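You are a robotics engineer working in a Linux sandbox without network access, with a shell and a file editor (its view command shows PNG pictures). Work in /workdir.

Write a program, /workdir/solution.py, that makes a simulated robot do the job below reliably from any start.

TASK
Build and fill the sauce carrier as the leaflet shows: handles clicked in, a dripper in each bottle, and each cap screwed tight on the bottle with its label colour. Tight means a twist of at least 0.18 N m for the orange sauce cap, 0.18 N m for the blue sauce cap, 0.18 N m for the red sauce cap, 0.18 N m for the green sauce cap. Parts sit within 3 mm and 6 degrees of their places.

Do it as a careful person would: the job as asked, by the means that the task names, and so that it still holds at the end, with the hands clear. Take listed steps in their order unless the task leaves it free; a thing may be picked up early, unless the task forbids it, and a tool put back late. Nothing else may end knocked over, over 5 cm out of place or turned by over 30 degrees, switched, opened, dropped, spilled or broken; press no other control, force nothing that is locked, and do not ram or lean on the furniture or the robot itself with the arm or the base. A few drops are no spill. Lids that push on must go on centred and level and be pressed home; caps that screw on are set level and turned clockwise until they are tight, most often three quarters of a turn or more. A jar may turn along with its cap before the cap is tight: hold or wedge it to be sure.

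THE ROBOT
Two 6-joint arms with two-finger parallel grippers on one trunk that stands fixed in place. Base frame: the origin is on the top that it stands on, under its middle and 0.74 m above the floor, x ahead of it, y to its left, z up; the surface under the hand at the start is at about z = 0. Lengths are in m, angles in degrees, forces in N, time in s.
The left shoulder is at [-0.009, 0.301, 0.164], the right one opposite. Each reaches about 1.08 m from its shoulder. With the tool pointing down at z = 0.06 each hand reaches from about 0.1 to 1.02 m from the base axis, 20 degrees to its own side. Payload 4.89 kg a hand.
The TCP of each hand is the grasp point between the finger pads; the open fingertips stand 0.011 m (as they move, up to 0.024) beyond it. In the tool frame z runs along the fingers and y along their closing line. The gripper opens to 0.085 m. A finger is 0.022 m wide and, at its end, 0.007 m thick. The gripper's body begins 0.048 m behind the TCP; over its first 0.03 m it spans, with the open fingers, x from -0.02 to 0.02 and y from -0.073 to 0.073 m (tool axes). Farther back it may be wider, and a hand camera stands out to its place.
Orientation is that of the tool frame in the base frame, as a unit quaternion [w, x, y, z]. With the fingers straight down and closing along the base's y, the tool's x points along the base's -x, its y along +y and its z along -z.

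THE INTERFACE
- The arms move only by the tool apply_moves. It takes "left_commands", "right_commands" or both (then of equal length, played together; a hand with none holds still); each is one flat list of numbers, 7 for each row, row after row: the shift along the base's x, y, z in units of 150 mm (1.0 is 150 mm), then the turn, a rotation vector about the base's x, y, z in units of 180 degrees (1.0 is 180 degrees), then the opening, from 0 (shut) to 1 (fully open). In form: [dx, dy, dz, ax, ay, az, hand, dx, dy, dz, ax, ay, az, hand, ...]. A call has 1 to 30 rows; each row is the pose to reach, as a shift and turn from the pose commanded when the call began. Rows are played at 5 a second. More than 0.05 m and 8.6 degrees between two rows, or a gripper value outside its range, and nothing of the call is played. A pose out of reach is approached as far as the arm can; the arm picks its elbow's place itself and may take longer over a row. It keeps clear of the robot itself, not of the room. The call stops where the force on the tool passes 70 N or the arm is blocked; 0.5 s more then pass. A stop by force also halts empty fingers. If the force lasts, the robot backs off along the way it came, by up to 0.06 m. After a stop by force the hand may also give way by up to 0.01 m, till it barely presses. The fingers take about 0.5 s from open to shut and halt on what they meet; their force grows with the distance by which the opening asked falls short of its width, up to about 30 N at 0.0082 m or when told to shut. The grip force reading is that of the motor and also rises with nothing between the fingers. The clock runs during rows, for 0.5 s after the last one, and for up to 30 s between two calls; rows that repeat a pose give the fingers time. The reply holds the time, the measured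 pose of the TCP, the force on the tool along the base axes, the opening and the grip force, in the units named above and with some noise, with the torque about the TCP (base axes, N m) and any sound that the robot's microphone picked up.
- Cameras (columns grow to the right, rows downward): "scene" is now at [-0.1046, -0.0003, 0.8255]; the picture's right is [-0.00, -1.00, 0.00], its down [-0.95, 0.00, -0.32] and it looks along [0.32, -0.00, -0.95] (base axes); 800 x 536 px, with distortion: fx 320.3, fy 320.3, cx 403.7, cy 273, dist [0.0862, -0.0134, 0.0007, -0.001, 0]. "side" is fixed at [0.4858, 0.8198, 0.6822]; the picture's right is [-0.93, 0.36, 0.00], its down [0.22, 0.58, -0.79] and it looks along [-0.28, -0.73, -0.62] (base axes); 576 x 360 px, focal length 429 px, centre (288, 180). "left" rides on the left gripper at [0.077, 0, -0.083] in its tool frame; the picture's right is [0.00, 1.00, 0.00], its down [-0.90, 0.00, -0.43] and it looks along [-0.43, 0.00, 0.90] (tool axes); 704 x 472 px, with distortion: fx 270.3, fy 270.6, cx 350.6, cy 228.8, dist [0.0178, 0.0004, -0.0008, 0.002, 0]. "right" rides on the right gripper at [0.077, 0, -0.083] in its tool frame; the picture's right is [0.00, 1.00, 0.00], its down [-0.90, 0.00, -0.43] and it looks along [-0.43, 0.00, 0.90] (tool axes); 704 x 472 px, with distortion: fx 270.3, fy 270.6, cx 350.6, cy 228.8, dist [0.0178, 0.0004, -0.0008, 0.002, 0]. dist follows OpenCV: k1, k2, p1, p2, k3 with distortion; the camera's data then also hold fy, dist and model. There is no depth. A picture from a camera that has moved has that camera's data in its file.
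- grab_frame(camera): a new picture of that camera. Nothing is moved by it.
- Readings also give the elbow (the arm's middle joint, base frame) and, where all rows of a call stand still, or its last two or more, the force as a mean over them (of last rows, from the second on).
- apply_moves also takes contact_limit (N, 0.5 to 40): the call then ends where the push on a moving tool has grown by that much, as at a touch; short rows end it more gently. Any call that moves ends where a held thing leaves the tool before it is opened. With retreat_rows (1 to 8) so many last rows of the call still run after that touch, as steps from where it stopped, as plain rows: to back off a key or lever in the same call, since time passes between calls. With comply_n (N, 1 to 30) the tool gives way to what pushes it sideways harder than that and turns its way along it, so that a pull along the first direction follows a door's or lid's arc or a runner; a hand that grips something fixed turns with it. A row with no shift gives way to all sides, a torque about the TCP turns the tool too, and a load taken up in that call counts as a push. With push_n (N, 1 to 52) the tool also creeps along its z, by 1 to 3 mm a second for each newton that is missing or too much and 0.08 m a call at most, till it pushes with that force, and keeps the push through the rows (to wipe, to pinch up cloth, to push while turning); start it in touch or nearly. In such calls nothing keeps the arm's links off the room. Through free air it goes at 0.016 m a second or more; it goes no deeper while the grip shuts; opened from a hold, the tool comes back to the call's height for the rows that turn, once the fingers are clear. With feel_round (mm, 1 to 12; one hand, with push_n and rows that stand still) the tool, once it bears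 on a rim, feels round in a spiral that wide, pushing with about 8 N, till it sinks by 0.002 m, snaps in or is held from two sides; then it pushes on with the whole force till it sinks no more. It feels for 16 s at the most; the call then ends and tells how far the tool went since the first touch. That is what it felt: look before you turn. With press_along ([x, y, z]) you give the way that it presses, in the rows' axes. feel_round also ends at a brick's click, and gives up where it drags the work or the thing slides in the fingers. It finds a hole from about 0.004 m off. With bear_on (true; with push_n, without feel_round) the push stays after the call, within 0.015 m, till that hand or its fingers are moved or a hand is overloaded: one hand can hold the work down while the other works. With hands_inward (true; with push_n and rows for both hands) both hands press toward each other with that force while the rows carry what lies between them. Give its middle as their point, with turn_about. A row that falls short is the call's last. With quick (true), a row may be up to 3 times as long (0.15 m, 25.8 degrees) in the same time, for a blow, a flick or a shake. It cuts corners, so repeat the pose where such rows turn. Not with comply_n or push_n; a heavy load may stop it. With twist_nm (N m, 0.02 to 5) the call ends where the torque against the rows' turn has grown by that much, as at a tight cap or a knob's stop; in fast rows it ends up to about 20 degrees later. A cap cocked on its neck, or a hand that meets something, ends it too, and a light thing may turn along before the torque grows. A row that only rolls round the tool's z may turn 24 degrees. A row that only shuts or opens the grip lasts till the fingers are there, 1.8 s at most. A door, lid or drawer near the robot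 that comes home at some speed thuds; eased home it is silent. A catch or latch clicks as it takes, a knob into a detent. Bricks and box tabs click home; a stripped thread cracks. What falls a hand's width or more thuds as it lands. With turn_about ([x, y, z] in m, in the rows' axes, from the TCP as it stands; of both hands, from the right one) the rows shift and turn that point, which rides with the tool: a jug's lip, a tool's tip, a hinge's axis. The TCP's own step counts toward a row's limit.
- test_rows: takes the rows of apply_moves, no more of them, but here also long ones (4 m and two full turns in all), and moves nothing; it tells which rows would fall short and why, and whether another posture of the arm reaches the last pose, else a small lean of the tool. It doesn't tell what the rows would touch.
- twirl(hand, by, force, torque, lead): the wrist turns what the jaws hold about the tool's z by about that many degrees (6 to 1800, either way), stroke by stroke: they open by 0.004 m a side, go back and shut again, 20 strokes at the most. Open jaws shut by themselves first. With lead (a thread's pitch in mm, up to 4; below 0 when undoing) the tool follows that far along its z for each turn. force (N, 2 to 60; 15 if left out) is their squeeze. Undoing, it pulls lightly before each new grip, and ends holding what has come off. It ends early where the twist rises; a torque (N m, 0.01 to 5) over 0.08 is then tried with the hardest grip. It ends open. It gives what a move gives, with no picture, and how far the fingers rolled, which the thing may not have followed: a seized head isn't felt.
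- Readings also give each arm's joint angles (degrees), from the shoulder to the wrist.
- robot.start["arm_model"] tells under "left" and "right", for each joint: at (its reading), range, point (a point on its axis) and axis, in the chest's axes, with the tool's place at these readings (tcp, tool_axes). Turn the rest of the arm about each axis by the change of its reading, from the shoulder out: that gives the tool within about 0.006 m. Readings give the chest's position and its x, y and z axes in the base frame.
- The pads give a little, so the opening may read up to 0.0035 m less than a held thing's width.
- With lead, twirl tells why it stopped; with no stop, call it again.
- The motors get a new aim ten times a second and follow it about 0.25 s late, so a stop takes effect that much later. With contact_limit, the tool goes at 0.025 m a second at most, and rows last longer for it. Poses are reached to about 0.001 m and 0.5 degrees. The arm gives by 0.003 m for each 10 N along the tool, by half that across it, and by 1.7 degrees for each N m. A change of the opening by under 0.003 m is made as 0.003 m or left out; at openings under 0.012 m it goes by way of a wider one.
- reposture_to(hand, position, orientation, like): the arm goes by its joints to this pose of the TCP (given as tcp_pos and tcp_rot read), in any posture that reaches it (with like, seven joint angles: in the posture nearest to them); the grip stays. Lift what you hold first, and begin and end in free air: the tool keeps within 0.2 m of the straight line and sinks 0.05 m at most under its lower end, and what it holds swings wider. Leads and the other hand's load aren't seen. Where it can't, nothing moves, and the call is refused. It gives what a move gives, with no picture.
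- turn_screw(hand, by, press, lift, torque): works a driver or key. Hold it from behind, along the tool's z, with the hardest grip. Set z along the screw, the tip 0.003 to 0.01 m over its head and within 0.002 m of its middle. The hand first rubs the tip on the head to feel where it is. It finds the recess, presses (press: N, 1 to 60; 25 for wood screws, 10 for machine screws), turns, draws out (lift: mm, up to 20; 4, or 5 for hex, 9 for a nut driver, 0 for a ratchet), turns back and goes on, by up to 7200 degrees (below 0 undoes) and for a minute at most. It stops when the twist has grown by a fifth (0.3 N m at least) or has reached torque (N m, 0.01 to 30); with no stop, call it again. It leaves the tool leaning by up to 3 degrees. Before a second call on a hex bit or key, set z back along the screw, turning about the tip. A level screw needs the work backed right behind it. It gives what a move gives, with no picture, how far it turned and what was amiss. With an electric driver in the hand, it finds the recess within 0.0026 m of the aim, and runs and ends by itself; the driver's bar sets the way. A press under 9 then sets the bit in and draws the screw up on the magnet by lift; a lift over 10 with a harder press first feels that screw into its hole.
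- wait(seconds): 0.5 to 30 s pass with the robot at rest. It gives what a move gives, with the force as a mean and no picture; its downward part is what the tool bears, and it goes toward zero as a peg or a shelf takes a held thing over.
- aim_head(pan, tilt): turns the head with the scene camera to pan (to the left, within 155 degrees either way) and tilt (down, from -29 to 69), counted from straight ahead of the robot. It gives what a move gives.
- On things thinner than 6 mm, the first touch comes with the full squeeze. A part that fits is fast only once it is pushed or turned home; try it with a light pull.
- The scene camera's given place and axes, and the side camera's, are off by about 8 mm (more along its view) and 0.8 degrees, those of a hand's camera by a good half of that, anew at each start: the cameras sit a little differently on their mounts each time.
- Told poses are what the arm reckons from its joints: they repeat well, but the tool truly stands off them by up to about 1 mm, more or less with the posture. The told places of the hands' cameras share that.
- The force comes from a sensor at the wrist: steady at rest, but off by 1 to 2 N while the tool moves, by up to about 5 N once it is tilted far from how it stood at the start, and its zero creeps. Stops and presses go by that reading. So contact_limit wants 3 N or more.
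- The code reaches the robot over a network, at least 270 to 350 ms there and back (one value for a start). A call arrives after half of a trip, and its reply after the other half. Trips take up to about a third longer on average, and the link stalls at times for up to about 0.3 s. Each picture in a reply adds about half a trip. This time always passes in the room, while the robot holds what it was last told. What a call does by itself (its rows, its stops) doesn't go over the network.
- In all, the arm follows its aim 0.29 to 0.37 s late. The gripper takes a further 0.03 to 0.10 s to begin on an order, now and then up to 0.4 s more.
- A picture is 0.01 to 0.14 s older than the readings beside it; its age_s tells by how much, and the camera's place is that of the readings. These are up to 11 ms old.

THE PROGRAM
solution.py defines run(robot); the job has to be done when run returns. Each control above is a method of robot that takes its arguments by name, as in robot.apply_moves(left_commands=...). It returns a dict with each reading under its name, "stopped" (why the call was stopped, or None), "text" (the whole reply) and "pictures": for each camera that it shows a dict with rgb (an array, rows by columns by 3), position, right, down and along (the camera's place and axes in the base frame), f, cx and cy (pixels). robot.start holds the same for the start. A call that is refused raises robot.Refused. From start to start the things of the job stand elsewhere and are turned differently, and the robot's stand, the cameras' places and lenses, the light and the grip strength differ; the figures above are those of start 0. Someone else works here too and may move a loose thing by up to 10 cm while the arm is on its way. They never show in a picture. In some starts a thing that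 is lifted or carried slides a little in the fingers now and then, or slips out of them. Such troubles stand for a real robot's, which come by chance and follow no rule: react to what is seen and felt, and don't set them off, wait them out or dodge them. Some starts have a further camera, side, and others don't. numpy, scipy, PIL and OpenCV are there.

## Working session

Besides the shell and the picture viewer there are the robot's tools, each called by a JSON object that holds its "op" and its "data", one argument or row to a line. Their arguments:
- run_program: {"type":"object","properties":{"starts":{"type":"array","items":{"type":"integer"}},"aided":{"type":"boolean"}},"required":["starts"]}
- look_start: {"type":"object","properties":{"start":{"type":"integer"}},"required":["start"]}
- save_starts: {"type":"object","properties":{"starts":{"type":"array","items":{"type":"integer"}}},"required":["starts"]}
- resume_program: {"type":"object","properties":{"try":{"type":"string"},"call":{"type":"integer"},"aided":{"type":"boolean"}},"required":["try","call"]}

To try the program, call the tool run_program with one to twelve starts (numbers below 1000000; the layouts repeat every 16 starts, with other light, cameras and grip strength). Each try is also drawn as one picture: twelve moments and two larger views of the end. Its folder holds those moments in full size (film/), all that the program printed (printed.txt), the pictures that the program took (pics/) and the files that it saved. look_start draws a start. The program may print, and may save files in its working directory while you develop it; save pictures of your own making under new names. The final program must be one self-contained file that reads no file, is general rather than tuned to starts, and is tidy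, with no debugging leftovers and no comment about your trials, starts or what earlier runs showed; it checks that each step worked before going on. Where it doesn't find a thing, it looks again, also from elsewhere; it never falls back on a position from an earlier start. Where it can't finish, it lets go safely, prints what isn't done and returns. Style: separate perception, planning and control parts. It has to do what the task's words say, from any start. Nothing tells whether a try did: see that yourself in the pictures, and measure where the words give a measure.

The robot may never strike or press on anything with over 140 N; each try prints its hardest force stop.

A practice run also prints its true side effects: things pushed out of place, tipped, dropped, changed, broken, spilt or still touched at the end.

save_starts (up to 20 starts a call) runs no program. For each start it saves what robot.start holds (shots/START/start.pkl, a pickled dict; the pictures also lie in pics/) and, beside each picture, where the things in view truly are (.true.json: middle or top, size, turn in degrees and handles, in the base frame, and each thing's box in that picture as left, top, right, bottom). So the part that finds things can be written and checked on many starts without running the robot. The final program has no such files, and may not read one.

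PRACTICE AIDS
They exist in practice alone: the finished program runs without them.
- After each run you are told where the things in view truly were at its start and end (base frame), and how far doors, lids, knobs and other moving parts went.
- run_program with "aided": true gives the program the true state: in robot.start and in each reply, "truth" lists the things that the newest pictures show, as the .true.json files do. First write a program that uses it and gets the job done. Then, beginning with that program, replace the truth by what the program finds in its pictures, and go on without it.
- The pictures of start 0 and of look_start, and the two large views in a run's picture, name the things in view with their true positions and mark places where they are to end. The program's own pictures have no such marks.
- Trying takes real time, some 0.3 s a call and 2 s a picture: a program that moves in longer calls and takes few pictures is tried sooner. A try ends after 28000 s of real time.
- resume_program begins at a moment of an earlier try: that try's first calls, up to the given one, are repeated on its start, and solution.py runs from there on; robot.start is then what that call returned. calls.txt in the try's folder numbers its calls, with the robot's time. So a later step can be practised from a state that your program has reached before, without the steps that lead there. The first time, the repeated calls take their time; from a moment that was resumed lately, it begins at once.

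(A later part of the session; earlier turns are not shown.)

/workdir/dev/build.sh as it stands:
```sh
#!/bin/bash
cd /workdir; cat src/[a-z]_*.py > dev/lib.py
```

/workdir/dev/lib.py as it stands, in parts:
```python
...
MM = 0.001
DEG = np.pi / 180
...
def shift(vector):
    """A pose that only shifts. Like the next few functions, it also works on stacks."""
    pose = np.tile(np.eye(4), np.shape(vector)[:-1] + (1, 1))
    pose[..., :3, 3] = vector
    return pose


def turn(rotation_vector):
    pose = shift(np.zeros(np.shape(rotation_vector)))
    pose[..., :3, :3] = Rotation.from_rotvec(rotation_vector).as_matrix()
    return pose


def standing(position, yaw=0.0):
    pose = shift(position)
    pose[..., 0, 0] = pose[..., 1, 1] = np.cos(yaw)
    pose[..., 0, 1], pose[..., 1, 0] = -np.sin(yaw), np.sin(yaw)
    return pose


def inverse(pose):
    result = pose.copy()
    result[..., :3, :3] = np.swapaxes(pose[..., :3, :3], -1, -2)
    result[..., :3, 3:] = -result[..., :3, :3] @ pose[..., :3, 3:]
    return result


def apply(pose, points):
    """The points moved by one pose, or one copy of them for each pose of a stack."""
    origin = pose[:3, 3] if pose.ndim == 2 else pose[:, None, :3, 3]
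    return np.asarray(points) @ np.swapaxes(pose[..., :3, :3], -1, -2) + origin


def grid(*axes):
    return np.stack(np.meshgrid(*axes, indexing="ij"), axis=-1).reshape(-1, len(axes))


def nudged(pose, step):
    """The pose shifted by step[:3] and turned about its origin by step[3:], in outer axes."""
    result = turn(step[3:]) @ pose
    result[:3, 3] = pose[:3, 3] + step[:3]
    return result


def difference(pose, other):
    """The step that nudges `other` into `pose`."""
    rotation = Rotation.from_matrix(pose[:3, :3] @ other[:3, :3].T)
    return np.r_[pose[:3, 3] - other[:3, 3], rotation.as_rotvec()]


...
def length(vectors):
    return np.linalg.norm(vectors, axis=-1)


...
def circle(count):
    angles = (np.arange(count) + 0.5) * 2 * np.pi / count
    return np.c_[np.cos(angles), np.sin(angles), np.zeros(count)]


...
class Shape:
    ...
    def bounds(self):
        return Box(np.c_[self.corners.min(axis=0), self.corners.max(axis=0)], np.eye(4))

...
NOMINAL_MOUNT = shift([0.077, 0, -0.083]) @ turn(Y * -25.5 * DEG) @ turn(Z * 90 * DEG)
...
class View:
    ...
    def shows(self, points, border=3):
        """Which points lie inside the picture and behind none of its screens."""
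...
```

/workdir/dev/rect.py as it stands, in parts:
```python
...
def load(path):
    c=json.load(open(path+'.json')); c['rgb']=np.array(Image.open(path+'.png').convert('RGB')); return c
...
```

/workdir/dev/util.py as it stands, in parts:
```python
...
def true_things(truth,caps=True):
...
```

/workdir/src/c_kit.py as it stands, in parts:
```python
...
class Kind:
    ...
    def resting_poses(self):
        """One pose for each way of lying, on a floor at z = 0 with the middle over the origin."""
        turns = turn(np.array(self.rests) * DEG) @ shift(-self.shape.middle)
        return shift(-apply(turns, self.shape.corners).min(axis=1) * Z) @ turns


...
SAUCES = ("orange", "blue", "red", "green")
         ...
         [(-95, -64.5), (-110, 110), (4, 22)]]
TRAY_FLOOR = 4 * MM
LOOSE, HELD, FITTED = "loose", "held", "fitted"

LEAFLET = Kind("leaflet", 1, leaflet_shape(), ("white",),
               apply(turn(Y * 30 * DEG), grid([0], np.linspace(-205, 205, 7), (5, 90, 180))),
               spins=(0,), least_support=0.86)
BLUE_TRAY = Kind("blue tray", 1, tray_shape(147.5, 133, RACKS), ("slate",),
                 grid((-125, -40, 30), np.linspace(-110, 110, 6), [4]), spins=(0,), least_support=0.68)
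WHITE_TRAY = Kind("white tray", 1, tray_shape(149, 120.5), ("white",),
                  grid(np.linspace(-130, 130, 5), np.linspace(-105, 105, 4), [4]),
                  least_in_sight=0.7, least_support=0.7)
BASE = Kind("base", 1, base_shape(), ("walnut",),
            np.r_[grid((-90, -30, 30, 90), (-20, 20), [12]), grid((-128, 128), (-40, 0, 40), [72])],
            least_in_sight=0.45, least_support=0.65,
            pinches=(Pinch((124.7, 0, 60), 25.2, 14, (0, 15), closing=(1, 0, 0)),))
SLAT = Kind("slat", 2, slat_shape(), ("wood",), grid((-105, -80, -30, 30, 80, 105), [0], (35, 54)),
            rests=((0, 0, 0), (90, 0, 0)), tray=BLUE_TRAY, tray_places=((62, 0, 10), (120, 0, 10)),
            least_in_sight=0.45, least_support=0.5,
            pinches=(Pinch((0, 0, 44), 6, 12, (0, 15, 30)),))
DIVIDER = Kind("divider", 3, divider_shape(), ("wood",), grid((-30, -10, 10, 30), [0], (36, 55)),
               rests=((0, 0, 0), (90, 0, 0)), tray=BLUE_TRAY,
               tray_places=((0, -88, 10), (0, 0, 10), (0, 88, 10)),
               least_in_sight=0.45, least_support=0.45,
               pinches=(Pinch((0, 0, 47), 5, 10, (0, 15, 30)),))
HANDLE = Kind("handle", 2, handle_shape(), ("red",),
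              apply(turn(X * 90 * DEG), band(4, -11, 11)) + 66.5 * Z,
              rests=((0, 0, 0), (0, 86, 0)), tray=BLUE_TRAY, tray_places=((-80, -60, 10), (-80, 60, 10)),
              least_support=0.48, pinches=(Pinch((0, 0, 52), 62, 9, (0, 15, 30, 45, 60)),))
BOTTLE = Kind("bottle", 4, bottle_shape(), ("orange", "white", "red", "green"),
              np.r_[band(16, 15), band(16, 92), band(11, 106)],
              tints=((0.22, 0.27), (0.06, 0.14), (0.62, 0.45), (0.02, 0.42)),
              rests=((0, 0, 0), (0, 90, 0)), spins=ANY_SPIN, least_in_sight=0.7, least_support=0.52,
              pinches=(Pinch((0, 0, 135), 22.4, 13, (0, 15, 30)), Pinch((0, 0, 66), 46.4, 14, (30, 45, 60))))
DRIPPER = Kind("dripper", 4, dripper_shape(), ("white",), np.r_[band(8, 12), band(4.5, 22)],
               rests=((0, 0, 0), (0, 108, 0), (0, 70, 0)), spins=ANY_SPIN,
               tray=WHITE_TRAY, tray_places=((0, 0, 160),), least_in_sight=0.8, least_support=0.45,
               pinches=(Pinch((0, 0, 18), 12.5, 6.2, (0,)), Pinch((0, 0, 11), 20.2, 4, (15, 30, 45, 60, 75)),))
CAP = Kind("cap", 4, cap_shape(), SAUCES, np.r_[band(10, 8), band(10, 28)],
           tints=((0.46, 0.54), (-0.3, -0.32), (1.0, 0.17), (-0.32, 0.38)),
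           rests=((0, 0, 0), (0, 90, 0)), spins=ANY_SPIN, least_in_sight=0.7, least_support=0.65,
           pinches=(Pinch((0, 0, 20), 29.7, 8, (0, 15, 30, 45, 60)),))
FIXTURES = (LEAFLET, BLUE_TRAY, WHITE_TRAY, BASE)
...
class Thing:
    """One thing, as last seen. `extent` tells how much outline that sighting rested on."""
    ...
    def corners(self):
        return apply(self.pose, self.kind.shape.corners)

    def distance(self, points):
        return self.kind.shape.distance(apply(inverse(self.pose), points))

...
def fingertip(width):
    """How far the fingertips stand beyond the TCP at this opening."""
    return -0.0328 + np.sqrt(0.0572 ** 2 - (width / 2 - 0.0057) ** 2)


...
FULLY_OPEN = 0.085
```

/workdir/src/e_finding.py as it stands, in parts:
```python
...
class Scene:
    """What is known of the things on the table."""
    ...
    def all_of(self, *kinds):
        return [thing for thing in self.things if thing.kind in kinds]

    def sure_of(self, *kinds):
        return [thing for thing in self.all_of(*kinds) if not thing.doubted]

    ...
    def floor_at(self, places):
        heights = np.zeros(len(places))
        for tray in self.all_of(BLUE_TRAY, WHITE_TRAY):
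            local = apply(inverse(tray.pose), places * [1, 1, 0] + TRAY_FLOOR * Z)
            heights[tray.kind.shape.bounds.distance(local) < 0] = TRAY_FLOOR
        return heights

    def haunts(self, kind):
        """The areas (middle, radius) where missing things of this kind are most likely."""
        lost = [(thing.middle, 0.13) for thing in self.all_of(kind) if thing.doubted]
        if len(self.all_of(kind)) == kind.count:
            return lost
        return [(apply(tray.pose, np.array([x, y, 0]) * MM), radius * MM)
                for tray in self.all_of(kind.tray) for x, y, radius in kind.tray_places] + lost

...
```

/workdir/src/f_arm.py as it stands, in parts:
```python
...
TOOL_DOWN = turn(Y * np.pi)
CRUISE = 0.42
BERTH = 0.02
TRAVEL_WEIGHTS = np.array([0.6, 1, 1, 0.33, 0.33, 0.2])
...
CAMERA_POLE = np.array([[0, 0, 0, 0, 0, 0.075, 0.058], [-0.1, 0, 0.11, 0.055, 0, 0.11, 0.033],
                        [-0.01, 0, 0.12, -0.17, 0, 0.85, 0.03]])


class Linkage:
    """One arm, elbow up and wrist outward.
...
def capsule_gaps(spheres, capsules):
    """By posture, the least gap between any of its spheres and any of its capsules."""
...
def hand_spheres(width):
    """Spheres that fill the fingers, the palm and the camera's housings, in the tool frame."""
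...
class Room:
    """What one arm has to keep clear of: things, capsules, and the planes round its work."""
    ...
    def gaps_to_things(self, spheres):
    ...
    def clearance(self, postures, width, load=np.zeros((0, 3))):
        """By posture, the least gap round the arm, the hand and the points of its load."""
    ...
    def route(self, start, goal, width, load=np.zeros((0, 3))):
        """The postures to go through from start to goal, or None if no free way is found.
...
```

```bash
cd /workdir && cat > src/g_plans.py <<'E'


# ======================================================================================
# Planning: the steps, and which hand does them how
# ======================================================================================

STAND_OFF = 0.07
LIFT = 0.06
HOVER = 0.022
FINGER_PLAY = 0.014


@dataclass(frozen=True)
class Seat:
    """Where the leaflet puts a part in the base's frame, and how deep it slides in (mm, degrees)."""
    kind: Kind
    place: tuple
    depth: float
    yaw: float = 0.0
    sauce: str = ""

    def __str__(self):
        return f"{self.sauce} {self.kind.name}".strip()

    def pose_on(self, base_pose):
        return base_pose @ standing(np.array(self.place) * MM, self.yaw * DEG)

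    def takes(self, thing):
        return thing.kind is self.kind and thing.state == LOOSE and thing.sauce in ("", self.sauce)


CELLS = tuple(zip(SAUCES, (-85.5, -28.5, 28.5, 85.5)))
LEAFLET_STEPS = ([Seat(SLAT, (0, y, 12), 60) for y in (-30.65, 30.65)],
                 [Seat(DIVIDER, (x, 0, 12), 55, yaw=90) for x in (0, -57, 57)],
                 [Seat(BOTTLE, (x, 0, 12), 60, sauce=sauce) for sauce, x in CELLS],
                 [Seat(DRIPPER, (x, 0, 145), 9, sauce=sauce) for sauce, x in CELLS],
                 [Seat(CAP, (x, 0, 146), 21, sauce=sauce) for sauce, x in CELLS],
                 [Seat(HANDLE, (x, 0, 53), 19) for x in (-128.4, 128.4)])
SEATS = [seat for step in LEAFLET_STEPS for seat in step]


@lru_cache(maxsize=None)
def grips_of(kind):
    """The pinch of each grip, and the tool's poses in the part's frame by grip and spin."""
    pinches, grips = [], []
    for pinch in kind.pinches:
        across = np.arctan2(-pinch.closing[0], pinch.closing[1])
        for lean in sorted({sign * lean for lean in pinch.leans for sign in (1, -1)}):
            grip = (standing(np.array(pinch.point) * MM, across) @ TOOL_DOWN @ turn(Y * lean * DEG)
                    @ shift(Z * (pinch.bite * MM - fingertip(pinch.width * MM))))
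            pinches.append(pinch)
            grips.append(turn(np.outer(kind.spins, Z * DEG)) @ grip)
    return pinches, np.array(grips)


def backed_off(poses, distance=STAND_OFF):
    return poses @ shift(-distance * Z)


def raised(poses, height):
    return shift(height * Z) @ poses


@dataclass
class Transfer:
    """One hand takes a part by `grip` and sets it down at `goal @ spin`."""
    side: str
    pinch: Pinch
    grip: np.ndarray
    goal: np.ndarray
    spin: np.ndarray
    cost: float


class Planner:
    """Chooses hands, grips, viewpoints and ways. `posture_of(side)` tells where an arm is now."""

    def __init__(self, scene, linkages, posture_of):
        self.scene, self.linkages, self.posture_of = scene, linkages, posture_of

    def room(self, side, things=None, other_parked=True):
        """The room for one arm, with the other arm parked or where it is now."""
        other = OTHER[side]
        posture = (self.parking(other) if other_parked else self.posture_of(other))[None]
        hand = apply(self.linkages[other].poses(posture)[0], HAND_CAPSULES[:, :6].reshape(-1, 3))
        capsules = np.r_[CAMERA_POLE, self.linkages[other].capsules(posture)[0],
                         np.c_[hand.reshape(-1, 6), HAND_CAPSULES[:, 6]]]
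        leaflets = self.scene.all_of(LEAFLET)
        return Room(self.linkages[side], self.obstacles() if things is None else things, capsules,
                    floor=0.0 if leaflets else 0.26,
                    wall=leaflets[0].corners[:, 0].max() + 0.03 if leaflets else 0.6)

    def obstacles(self, *without):
        return [thing for thing in self.scene.things if thing.state != HELD and thing not in without]

    def free_headings(self, side):
        return Room(self.linkages[side], self.obstacles(), CAMERA_POLE, 0, 0).free_headings(self.posture_of(side))

    def parking(self, side):
        """The posture in which an arm is least in the other's way."""
        heading = np.clip(self.linkages[side].outward * 150 * DEG, *self.free_headings(side))
        return np.array([heading, 0.36, CRUISE, 0, 0, 0])

    def station_costs(self, side, poses, lines):
        """The cost of working at each tool pose, and the postures there; infinite where it can't.

        Each of the `lines` is (things, opening, function): the function gives poses that the
        tool must be able to pass too.
        """
        linkage, (low, high) = self.linkages[side], self.free_headings(side)
        postures, gaps = linkage.postures(poses), np.full(len(poses), 0.012)
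        room = self.room(side)
        for room.things, opening, passes in lines:
            for share in 0, 1, 0.3, 0.6:
                alive = gaps > MM
                if alive.any():
                    passed = linkage.postures(passes(poses[alive], share))
                    same_turn = np.abs(passed - postures[alive]).max(axis=1) < 1
                    usable = same_turn & (low <= passed[:, 0]) & (passed[:, 0] <= high)
                    gaps[alive] = np.minimum(gaps[alive], room.clearance(passed, opening)) * usable
        tilts = np.arccos(np.clip(-poses[:, 2, 2], -1, 1))
        return np.where(gaps > MM, 1.5 * tilts + 30 * (0.012 - gaps), np.inf), postures

    def holds(self, side, kind, pose, rise, things):
        """The costs and postures, by grip and spin, of holding a part at this pose."""
        pinches, grips = grips_of(kind)
        costs, postures = np.full(grips.shape[:2], np.inf), np.zeros(grips.shape[:2] + (6,))
        for pinch in kind.pinches:
            chosen = np.array([[other is pinch] for other in pinches]) & (np.abs((pose @ grips)[..., 2, 1]) < 0.1)
            if chosen.any():
                costs[chosen], postures[chosen] = self.station_costs(side, pose @ grips[chosen], [
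                    (things + [Thing(kind, pose)], pinch.width * MM + FINGER_PLAY,
                     lambda poses, share: backed_off(poses, share * STAND_OFF)),
                    (things, pinch.width * MM, lambda poses, share: raised(poses, share * rise))])
        return costs, postures

    def _best_transfer(self, kind, picks, places, goal):
        pinches, grips = grips_of(kind)
        options = []
        for side in picks.keys() & places.keys():
            (pick_costs, starts), (place_costs, ends) = picks[side], places[side]
            travel = (length((starts - self.posture_of(side)) * TRAVEL_WEIGHTS)[:, :, None]
                      + length((starts[:, :, None] - ends[:, None]) * TRAVEL_WEIGHTS))
            costs = pick_costs[:, :, None] + 1.2 * place_costs[:, None] + 0.12 * travel
            grip, first, last = np.unravel_index(np.argmin(costs), costs.shape)
            options.append(Transfer(side, pinches[grip], grips[grip, first], goal,
                                    grips[grip, last] @ inverse(grips[grip, first]), costs.min()))
        return min((option for option in options if option.cost < np.inf), key=lambda o: o.cost, default=None)

    def _able_hands(self, kind, pose, rise, things, sides=SIDES):
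        holds = {side: self.holds(side, kind, pose, rise, things) for side in sides}
        return {side: hold for side, hold in holds.items() if hold[0].min() < np.inf}

    def transfer(self, thing, goal, rise, things=None):
        """How to bring a part to its goal, or to a spot from where that can be done; else None."""
        kind, things = thing.kind, self.obstacles(thing) if things is None else things
        picks = self._able_hands(kind, thing.pose, LIFT, things)
        places = self._able_hands(kind, goal, rise, things) if picks else {}
        direct = self._best_transfer(kind, picks, places, goal)
        if direct or not places or not kind.is_round:
            return direct
        for spot in self.free_spots(thing, (thing.middle + goal[:3, 3]) / 2):
            stops = self._able_hands(kind, spot, LIFT, things, picks.keys() | places.keys())
            first_leg = self._best_transfer(kind, picks, stops, spot)
            if first_leg and self._best_transfer(kind, stops, places, goal):
                return first_leg
        return None

    def free_spots(self, thing, near):
        """Upright poses for a part on the bare table or tray between the arms, the nearest first."""
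        sides = [linkage.shoulder[1] for linkage in self.linkages.values()]
        spots = grid(np.arange(0, 0.46, 0.05), np.arange(min(sides), max(sides), 0.05), [0])
        spots[:, 2] = self.scene.floor_at(spots)
        girth = length(thing.kind.shape.corners[:, :2]).max()
        probes = spots[:, None] + np.r_[[Z * 0], circle(12), 2 * circle(12)] * girth * 0.75 + 5 * MM * Z
        free = capsule_gaps(np.c_[spots, spots[:, 2] + girth][:, None], CAMERA_POLE) > BERTH
        for other in self.obstacles(thing):
            free &= other.distance(probes).min(axis=1) > 4 * MM
        spots = spots[free]
        return standing(spots[np.argsort(length(spots - near))[:40]])

    def turning(self, top, things):
        """The hand and the range of postures for turning a cap with its top at this point, or None."""
        options = []
        for side, linkage in self.linkages.items():
            postures = np.repeat(linkage.postures((shift(top + CAP_GRIP * Z) @ TOOL_DOWN)[None]), 35, axis=0)
            postures[:, 5] = np.linspace(165, -165, 35) * DEG
            costs, _ = self.station_costs(side, linkage.poses(postures), [
                (things, CAP_WIDTH + FINGER_PLAY, lambda poses, share: backed_off(poses, share * STAND_OFF))])
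            for able, run in itertools.groupby(zip(costs < np.inf, postures), key=lambda pair: pair[0]):
                run = np.array([posture for _, posture in run])
                if able and len(run) > 9:
                    travel = length((run[0] - self.posture_of(side)) * TRAVEL_WEIGHTS)
                    options.append((travel - 0.1 * len(run), side, run))
        return min(options, key=lambda option: option[0])[1:] if options else None

    def pressing(self, handle):
        """The hand and tool pose for pressing on a handle's grip with shut fingers, or None."""
        top = handle.pose @ shift(HANDLE.shape.bounds.high * Z)
        poses = np.array([top @ turn(Z * spin) @ TOOL_DOWN @ turn(Y * lean) @ shift(-fingertip(0) * Z)
                          for spin, lean in grid((0, 90, 180, 270), (0, 12, -12)) * DEG])
        lines = [(self.obstacles(handle), 0, lambda poses, share: backed_off(poses, share * STAND_OFF))]
        options = [(cost + 0.12 * length((posture - self.posture_of(side)) * TRAVEL_WEIGHTS), side, pose)
                   for side in SIDES for cost, posture, pose in zip(*self.station_costs(side, poses, lines), poses)]
        cost, side, pose = min(options, key=lambda option: option[0])
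        return (side, pose) if cost < np.inf else None

    def can_finish_on(self, base_pose):
        """Whether the caps and handles, which need the most room, can be fitted with the base here."""
        things = self.scene.all_of(LEAFLET, BLUE_TRAY, WHITE_TRAY) + [Thing(BASE, base_pose)]
        things += [Thing(seat.kind, seat.pose_on(base_pose)) for seat in SEATS if seat.kind in (BOTTLE, CAP)]
        tops = [apply(thing.pose, CAP.shape.bounds.high * Z) for thing in things if thing.kind is CAP]
        if not all(self.turning(top, things) for top in tops):
            return False
        seats = LEAFLET_STEPS[-1]
        return any(all(self.transfer(handle, seat.pose_on(base_pose), seat.depth * MM + HOVER, things)
                       for handle, seat in zip(handles, seats))
                   for handles in itertools.permutations(self.scene.all_of(HANDLE)))

    def base_shift(self, base):
        """The smallest slide of the base that brings all its seats within reach, or None."""
        things = self.obstacles(base)
        steps = grid(*[np.arange(-90, 91, 15) * MM] * 2, [0], [0], [0], np.arange(-60, 61, 12) * DEG)
        picks = self._able_hands(BASE, base.pose, 0, things)
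        for step in steps[np.argsort(length(steps * [1, 1, 0, 0, 0, 0.09]))]:
            way = np.array([nudged(base.pose, step * share) for share in (1, 0.7, 0.4)])
            swept = apply(way, BASE.shape.points[::5])
            if all(thing.distance(swept).min() > 6 * MM for thing in things) and self.can_finish_on(way[0]):
                slide = self._best_transfer(BASE, picks, self._able_hands(BASE, way[0], 0, things), way[0])
                if slide and slide.spin[0, 0] > 0:
                    return slide
        return None

    def viewpoints(self, target, earlier_eyes):
        """The (side, posture) pairs for a look at the target, the best first."""
        poses = np.array([standing(target, yaw) @ turn(Y * tilt) @ backed_off(TOOL_DOWN, distance) for
                          yaw, tilt, distance in grid(np.arange(12) * 30 * DEG, np.arange(-2, 3) * 18 * DEG,
                                                      (0.24, 0.32, 0.39))])
        poses = poses[poses[:, 2, 3] > 0.22]
        eyes = (poses @ NOMINAL_MOUNT)[:, :3, 3]
        spots = target + np.r_[0.02 * circle(3), 0.09 * circle(5)]
        rays = np.linspace(eyes[:, None], spots, 12)[2:-1].transpose(1, 2, 0, 3)
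        rays = np.concatenate([rays, 0 * rays[..., :1]], axis=-1)
        novelty = sum(np.exp(-(length(eyes - eye) / 0.09) ** 2) for eye in earlier_eyes)
        options = []
        for side in SIDES:
            room = self.room(side)
            costs, postures = self.station_costs(side, poses, [(room.things, FULLY_OPEN, lambda poses, _: poses)])
            own = self.linkages[side].capsules(postures)[:, :Linkage.ELBOW]
            hidden = np.mean([np.min([capsule_gaps(ray, own), capsule_gaps(ray, room.capsules),
                                      room.gaps_to_things(ray)], axis=0) < 0.005
                              for ray in rays.swapaxes(0, 1)], axis=0)
            costs = (0.3 * costs + 2 * hidden + novelty + 3 * length(eyes - target)
                     + 0.4 * length((postures - self.posture_of(side)) * TRAVEL_WEIGHTS))
            options += [(cost, side, posture) for cost, posture in zip(costs, postures) if cost < np.inf]
        return [option[1:] for option in sorted(options, key=lambda option: option[0])]

    def next_target(self, kinds, looks):
        """The spot where missing things most likely are, given the (view, target) looks so far."""
        spots = grid(np.arange(-0.15, 0.5, 0.04), np.arange(-0.6, 1.1, 0.04), [0.02])
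        known = self.scene.all_of(*FIXTURES)
        anchors = [thing.middle for thing in known] or [np.array([0.3, 0.2, 0])]
        odds = np.exp(-cdist(spots, anchors).min(axis=1) / 0.3)
        sweep = 0.25
        if set(kinds) & set(FIXTURES):
            sweep = 0.14
            odds *= np.exp(-((spots[:, 0] - 0.38) / 0.2) ** 2)
            for thing in self.scene.sure_of(*FIXTURES):
                odds *= np.clip(thing.distance(spots) / 0.12, 0.02, 1)
        for middle, radius in (haunt for kind in kinds for haunt in self.scene.haunts(kind)):
            odds += 20 * np.exp(-(length(spots - middle) / (radius + 0.05)) ** 2)
        for view, target in looks:
            apart = length(spots - target)
            odds *= 1 - 0.9 * view.shows(spots) * np.exp(-(apart / sweep) ** 4)
            odds *= 1 - 0.6 * np.exp(-(apart / 0.08) ** 2)
        return spots[np.argmax(odds)]
E
python - <<'E'
p='/workdir/src/c_kit.py'; s=open(p).read()
s=s.rstrip()+'''
SIDES = ("left", "right")
OTHER = {"left": "right", "right": "left"}
'''
s=s.replace('TRAY_FLOOR = 4 * MM\n','TRAY_FLOOR = 4 * MM\nCAP_WIDTH = 29.7 * MM\n')
open(p,'w').write(s)
p='/workdir/src/g_plans.py'; s=open(p).read()
s=s.replace("FINGER_PLAY = 0.014\n","FINGER_PLAY = 0.014\nCAP_GRIP = 0.006\n")
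open(p,'w').write(s)
p='/workdir/src/f_arm.py'; s=open(p).read()
s=s.replace('''0.85, 0.03]])
''','''0.85, 0.03]])
HAND_CAPSULES = np.array([[-0.03, 0, -0.1, 0.08, 0, -0.1, 0.036], [0, -0.05, -0.055, 0, 0.05, -0.055, 0.04],
                          [0, -0.04, -0.01, 0, 0.04, -0.01, 0.03]])
''')
open(p,'w').write(s)
E
cat > dev/t_plan.py <<'E'
from util import *
Y0=[0,.15,.6,.15,0,.15,.55,.15,.25,.55,.5,.15,.35,.15,.15,.25]
def true_scene(s):
    S=Scene(); x0=0 if s in (0,2,4,10) else .05; y0=Y0[s]
    truth=json.load(open(f'/workdir/shots/{s}/pics/000_scene.true.json'))
    truth=truth if isinstance(truth,list) else truth['things']
    S.things=true_things(truth)+[Thing(LEAFLET,shift([.455+x0,y0,0])),Thing(BLUE_TRAY,shift([.285+x0,y0+.3,0])),Thing(WHITE_TRAY,shift([.285+x0,y0-.285,0]))]
    for t in S.things:
        if getattr(t,'tilt',0)>5:
            yaw={0:134,2:-101,4:18}[s]*DEG
            t.pose=standing(np.r_[t.middle[:2],S.floor_at(t.middle[None])],yaw)@t.kind.resting_poses[1]
    bc={0:(.191,-.316,.004),2:(.18,.215,.004),3:(.225,-.17,.004),8:(.112,.017,0),9:(.217,.228,.004),14:(.141,-.137,0)}.get(s,(.14,y0-.33 if y0<.4 else 0.02,0))
    S.things.append(Thing(CAP,shift(bc),sauce='blue'))
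    return S
if __name__=='__main__':
  for s in map(int,sys.argv[1:]):
    S=true_scene(s); L={'left':Linkage([.06,.42,.164]),'right':Linkage([.06,-.42,.164])}
    Q={k:np.array([0,.36,.42,0,0,0.]) for k in L}; P=Planner(S,L,Q.get); base=S.all_of(BASE)[0]; t00=time.time()
    ok=P.can_finish_on(base.pose); print('start',s,'can finish',ok,round(time.time()-t00,1),end=' ')
    if not ok:
        tr=P.base_shift(base); print(tr and (tr.side,difference(tr.goal,base.pose)/U),round(time.time()-t00,1),end='')
        if tr: base.pose=tr.goal
    print(); out=[]
    def go(side,pose,w,load=np.zeros((0,3))):
        Q[OTHER[side]]=P.parking(OTHER[side]); q=L[side].postures(pose[None])[0]
        r=P.room(side).route(Q[side],q,w,load); Q[side]=q; return 'X' if r is None else len(r)
    for step in LEAFLET_STEPS:
        todo=list(step)
        while todo:
            t0=time.time()
            for seat,t in ((seat,t) for seat in todo for t in S.things if seat.takes(t)):
                goal=seat.pose_on(base.pose); tr=P.transfer(t,goal,seat.depth*MM+HOVER)
                if tr: break
            else: out.append(f'!!NO PLAN {[str(x) for x in todo]}'); break
            a=go(tr.side,backed_off(t.pose@tr.grip),tr.pinch.width*MM+FINGER_PLAY); Q[tr.side]=L[tr.side].postures(raised(t.pose@tr.grip,LIFT)[None])[0]
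            t.state=HELD; direct=tr.goal is goal
            b=go(tr.side,raised(tr.goal@tr.spin@tr.grip,seat.depth*MM+HOVER if direct else LIFT),tr.pinch.width*MM,apply(inverse(tr.grip),t.kind.shape.corners[::max(1,len(t.kind.shape.corners)//50)]))
            t.pose=tr.goal@tr.spin; t.state=FITTED if direct else LOOSE; Q[tr.side]=L[tr.side].postures(backed_off(t.pose@tr.grip)[None])[0]
            if direct: todo.remove(seat)
            lean=np.arccos(np.clip(-tr.grip[2,2],-1,1))/DEG
            out.append(f"{seat.sauce[:1]}{seat.kind.name[:2]}:{tr.side[0].upper()}{'' if lean<1 else round(lean)}{'' if direct else '>RELAY'+str(tr.goal[:2,3])}({a}{b})")
    print('  ',' '.join(out),round(time.time()-t00))
E
dev/build.sh; cd dev; time python t_plan.py 0 3
```

```text
start 0 can finish False 1.0 ('left', array([ 15.,  15.,   0.,   0.,   0., -12.])) 19.6
   sl:L(12) sl:L(12) di:L(12) di:L(12) di:L(12) obo:R(12) bbo:R(12) rbo:R60>RELAY[ 0.1  -0.12](32) rbo:R(22) gbo:R(12) odr:R(12) bdr:R(22) rdr:R(12) gdr:R(12) oca:R(12) bca:L(22) rca:L(22) gca:L(12) ha:R15(22) ha:R15(12) 57
start 3 can finish True 0.7 
   sl:L(12) sl:L(11) di:L(12) di:L(12) di:L(12) obo:L(12) bbo:L(12) rbo:L(12) gbo:L(12) odr:L(12) bdr:L(22) rdr:L(22) gdr:L(22) oca:L(12) bca:L(22) rca:L(12) gca:L(22) ha:L15(12) ha:L15(12) 30
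real	1m27.411s
user	1m22.094s
sys	0m5.460s
```

```bash
cd /workdir/dev; cat > /tmp/dbg.py <<'E'
import sys; sys.path.insert(0,'/workdir/dev')
from t_plan import *
print(len(hand_spheres(.062)), np.unique(hand_spheres(.062)[:,3].round(4))*1000)
s=0
S=true_scene(s); L={'left':Linkage([.06,.42,.164]),'right':Linkage([.06,-.42,.164])}
Q={k:np.array([0,.36,.42,0,0,0.]) for k in L}; P=Planner(S,L,Q.get); base=S.all_of(BASE)[0]
things = S.all_of(LEAFLET, BLUE_TRAY, WHITE_TRAY) + [base]+[Thing(seat.kind, seat.pose_on(base.pose)) for seat in SEATS if seat.kind in (BOTTLE, CAP)]
for seat in LEAFLET_STEPS[-1]:
    for side in SIDES:
        print(side,P.holds(side,HANDLE,seat.pose_on(base.pose),.041,things)[0].T)
        T=seat.pose_on(base.pose)@grips_of(HANDLE)[1][4]
        print(P.room(side,things).clearance(L[side].postures(T),.076)*1000)
for t in things:
    if t.kind is CAP:
        r=P.turning(apply(t.pose,.03*Z),things); print(r and (r[0],len(r[1])))
E
python /tmp/dbg.py; cd ..; python - <<'E'
import pickle,re,collections
c=collections.Counter()
for s in (3,19,35):
    for a,g,P,qo,r in pickle.load(open(f'runs/013_start{s}/probe.pkl','rb'))['probe']:
        t=[v for k,v in r.items() if k!='text']
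        m=re.search(r'\(row (\d+): (.*?); short',t[0]) if t else None
        c[m and m[2]]+=1
print(c)
E
```

```text
134 [ 4.8  5.4 10.7 12.  12.3 13.7]
left [[inf inf inf inf inf inf inf inf inf]
 [inf inf inf inf inf inf inf inf inf]]
[-85.52 -85.52]
right [[inf inf inf inf inf inf inf inf inf]
 [inf inf inf inf inf inf inf inf inf]]
[-85.52 -85.52]
left [[ inf  inf  inf  inf  inf 0.6  0.99 1.38  inf]
 [ inf  inf 0.99 0.6   inf  inf  inf  inf  inf]]
[0.57 0.57]
right [[ inf  inf  inf  inf  inf 0.6  0.99 1.38 1.78]
 [ inf 1.38 0.99 0.6   inf  inf  inf  inf  inf]]
[0.57 0.57]
('left', 35)
('right', 35)
('right', 35)
('right', 35)
Counter({"the arm would meet the robot's body": 524, 'the arm would meet the other arm': 276, None: 205, 'joint 6 at its end (1 is at the shoulder)': 75})
```

```bash
cd /workdir; ls runs/010_start3 ; cut -c1-210 runs/010_start3/printed.txt | head -60; cut -c1-160 runs/010_start3/calls.txt | sed -n '300,325p'
```

```text
calls.txt
film
film.png
log.txt
pics
printed.txt
solution.py
300 497.8 s apply_moves
301 499.8 s apply_moves
302 500.2 s grab_frame
303 502.7 s apply_moves
304 505.2 s apply_moves
305 505.5 s grab_frame
306 508.2 s apply_moves
307 508.5 s grab_frame
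308 511.0 s apply_moves
309 513.5 s apply_moves
310 513.8 s grab_frame
311 516.5 s apply_moves
312 516.9 s grab_frame
313 519.4 s apply_moves
314 522.8 s apply_moves
315 523.1 s grab_frame
316 525.8 s apply_moves
317 526.2 s grab_frame
318 527.5 s apply_moves
319 529.3 s apply_moves
320 532.7 s apply_moves
321 536.0 s apply_moves
322 537.2 s apply_moves
323 538.3 s apply_moves
324 539.4 s apply_moves
325 541.4 s apply_moves
```

```bash
cd /workdir; cut -c1-260 runs/010_start3/log.txt | sed -n '1,22p'; sed -n '/^def run/,$p' runs/010_start3/solution.py | head -40
```

```text
back 493.2 r [0.322, 0.2282, 0.1979] F [-0.2, 0.0, -0.1] T [-0.01, 0.02, 0.02] w 0.0 q6 -35.0 {}
back 496.6 r [0.3213, 0.2277, 0.1978] F [-0.3, 0.0, -0.2] T [0.01, -0.02, 0.02] w 0.0 q6 -130.2 {}
touch 499.8 r [0.322, 0.2282, 0.1936] F [-0.3, -0.1, 0.7] T [0.01, 0.01, 0.03] w 0.0 q6 -130.1 {'stopped': 'stopped in row 6 (right hand): the force on the tool changed by as much as was asked; the '}
push 20 502.7 r [0.3219, 0.2284, 0.1932] F [-0.8, -1.8, 20.2] T [0.01, 0.03, 0.01] w 0.0 q6 -130.1 {}
spin 20 505.2 r [0.3217, 0.2283, 0.1931] F [0.7, 0.1, 21.1] T [0.02, -0.1, 0.16] w 0.0 q6 -100.2 {}
[('sauce ca', [0.332, 0.143, 0.036], -84.0, 0), ('comeback', [0.322, 0.228, 0.083], -8.0, 0)]
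spin 20 508.2 r [0.3217, 0.2283, 0.1932] F [0.6, 0.0, 19.3] T [-0.03, -0.08, 0.15] w 0.0 q6 -70.3 {}
[('sauce ca', [0.332, 0.143, 0.036], -84.0, 0), ('comeback', [0.322, 0.228, 0.083], -9.0, 0)]
push 35 511.0 r [0.3219, 0.2282, 0.1928] F [-0.9, -0.1, 35.0] T [0.05, -0.05, 0.04] w 0.0 q6 -70.0 {}
spin 35 513.5 r [0.3223, 0.2284, 0.1928] F [0.7, -1.1, 34.8] T [-0.02, -0.06, 0.23] w 0.0 q6 -40.6 {}
[('sauce ca', [0.332, 0.143, 0.036], -84.0, 0), ('comeback', [0.322, 0.228, 0.083], -11.0, 0)]
spin 35 516.5 r [0.3217, 0.2276, 0.1931] F [2.0, 0.4, 34.9] T [-0.01, -0.02, 0.21] w 0.0 q6 -10.6 {}
[('sauce ca', [0.332, 0.143, 0.036], -84.0, 0), ('comeback', [0.322, 0.228, 0.083], -12.0, 0)]
push 50 519.4 r [0.3217, 0.228, 0.1929] F [-0.2, -1.9, 49.3] T [-0.1, 0.04, 0.04] w 0.0 q6 -10.1 {}
spin 50 522.8 r [0.322, 0.2283, 0.1928] F [1.1, -3.4, 48.7] T [-0.07, 0.01, 0.3] w 0.0 q6 19.6 {}
[('sauce ca', [0.332, 0.143, 0.036], -84.0, 0), ('comeback', [0.322, 0.228, 0.083], -15.0, 0)]
spin 50 525.8 r [0.3216, 0.2286, 0.1928] F [0.5, -0.7, 50.8] T [0.07, -0.08, 0.28] w 0.0 q6 49.2 {}
[('sauce ca', [0.332, 0.143, 0.036], -84.0, 0), ('comeback', [0.322, 0.228, 0.083], -17.0, 0)]
back 532.7 r [0.3213, 0.2283, 0.1967] F [-0.4, -0.7, -0.2] T [0.09, 0.0, 0.03] w 0.0139 q6 -39.7 {}
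back 536.0 r [0.3213, 0.2278, 0.197] F [-0.2, -0.3, -0.3] T [0.01, 0.02, 0.03] w 0.0139 q6 -130.0 {}
touch 541.4 r [0.3215, 0.2277, 0.194] F [-0.3, -0.5, 0.4] T [0.04, 0.02, 0.05] w 0.0139 q6 -129.9 {'stopped': 'stopped in row 6 (right hand): the force on the tool changed by as much as was asked; the '}
push 20 544.2 r [0.322, 0.2287, 0.1934] F [-1.7, -2.6, 20.3] T [-0.18, 0.17, 0.03] w 0.0139 q6 -129.7 {}
def run(robot):
    L, R = Arm(robot, 'left'), Arm(robot, 'right')
    xy = onbase(CR, -0.0855, 0)
    for g in (0.0, 0.16):
        R.g = g
        q6 = spin(R, 0, xy, hold=3)['right_joint angles'][6]
        for _ in range(2): show('back', spin(R, (q6 + 130) / 2, xy), 'right')
        servo(R, xy + [0.2])
        show('touch', dz(R, -0.02, contact_limit=4, step=0.002), 'right'); R.pic()
        for f in (20, 35, 50):
            show('push %d' % f, spin(R, 0, xy, push_n=f, hold=6, bear_on=True), 'right')
            for i in range(2):
                rep = show('spin %d' % f, spin(R, -30, xy, per=4, push_n=f, twist_nm=0.6, bear_on=True), 'right')
                tr(R.pic(), 'comeback', 'base')
        dz(R, 0.03)
    R.sync(spin(R, 0, xy))
    R.go([0.255, 0.39, 0.24], down(180), g=0.95)
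    servo(R, [0.2545, 0.39, 0.12]); R.pic()
    servo(R, [0.2545, 0.39, 0.068]); R.pic()
    show('grip', R.go(g=0, hold=2), 'right'); R.pic()
    R.go([0.2545, 0.39, 0.22], step=0.03); tr(R.pic(), 'handle')
    h = onbase(CR, -0.1284, 0)
    servo(R, h + [0.18], down(96.5)); R.pic()
    servo(R, h + [0.141]); tr(R.pic(), 'handle')
    for f in (3, 6, 12, 20):
        show('insert %d' % f, dz(R, -0.04, contact_limit=f, step=0.002), 'right'); tr(R.pic(), 'handle')
    R.go(g=0.95, hold=2); dz(R, 0.06); tr(R.pic(), 'handle')
    R.go(g=0, hold=3)
    servo(R, h + [0.18])
    show('touch', dz(R, -0.05, contact_limit=4, step=0.002), 'right'); R.pic()
    for f in (15, 30, 50):
        show('push %d' % f, spin(R, 0, h, push_n=f, hold=6, bear_on=True), 'right'); tr(R.pic(), 'handle')
    dz(R, 0.06); tr(R.pic(), 'handle')
    LOG.flush()
```

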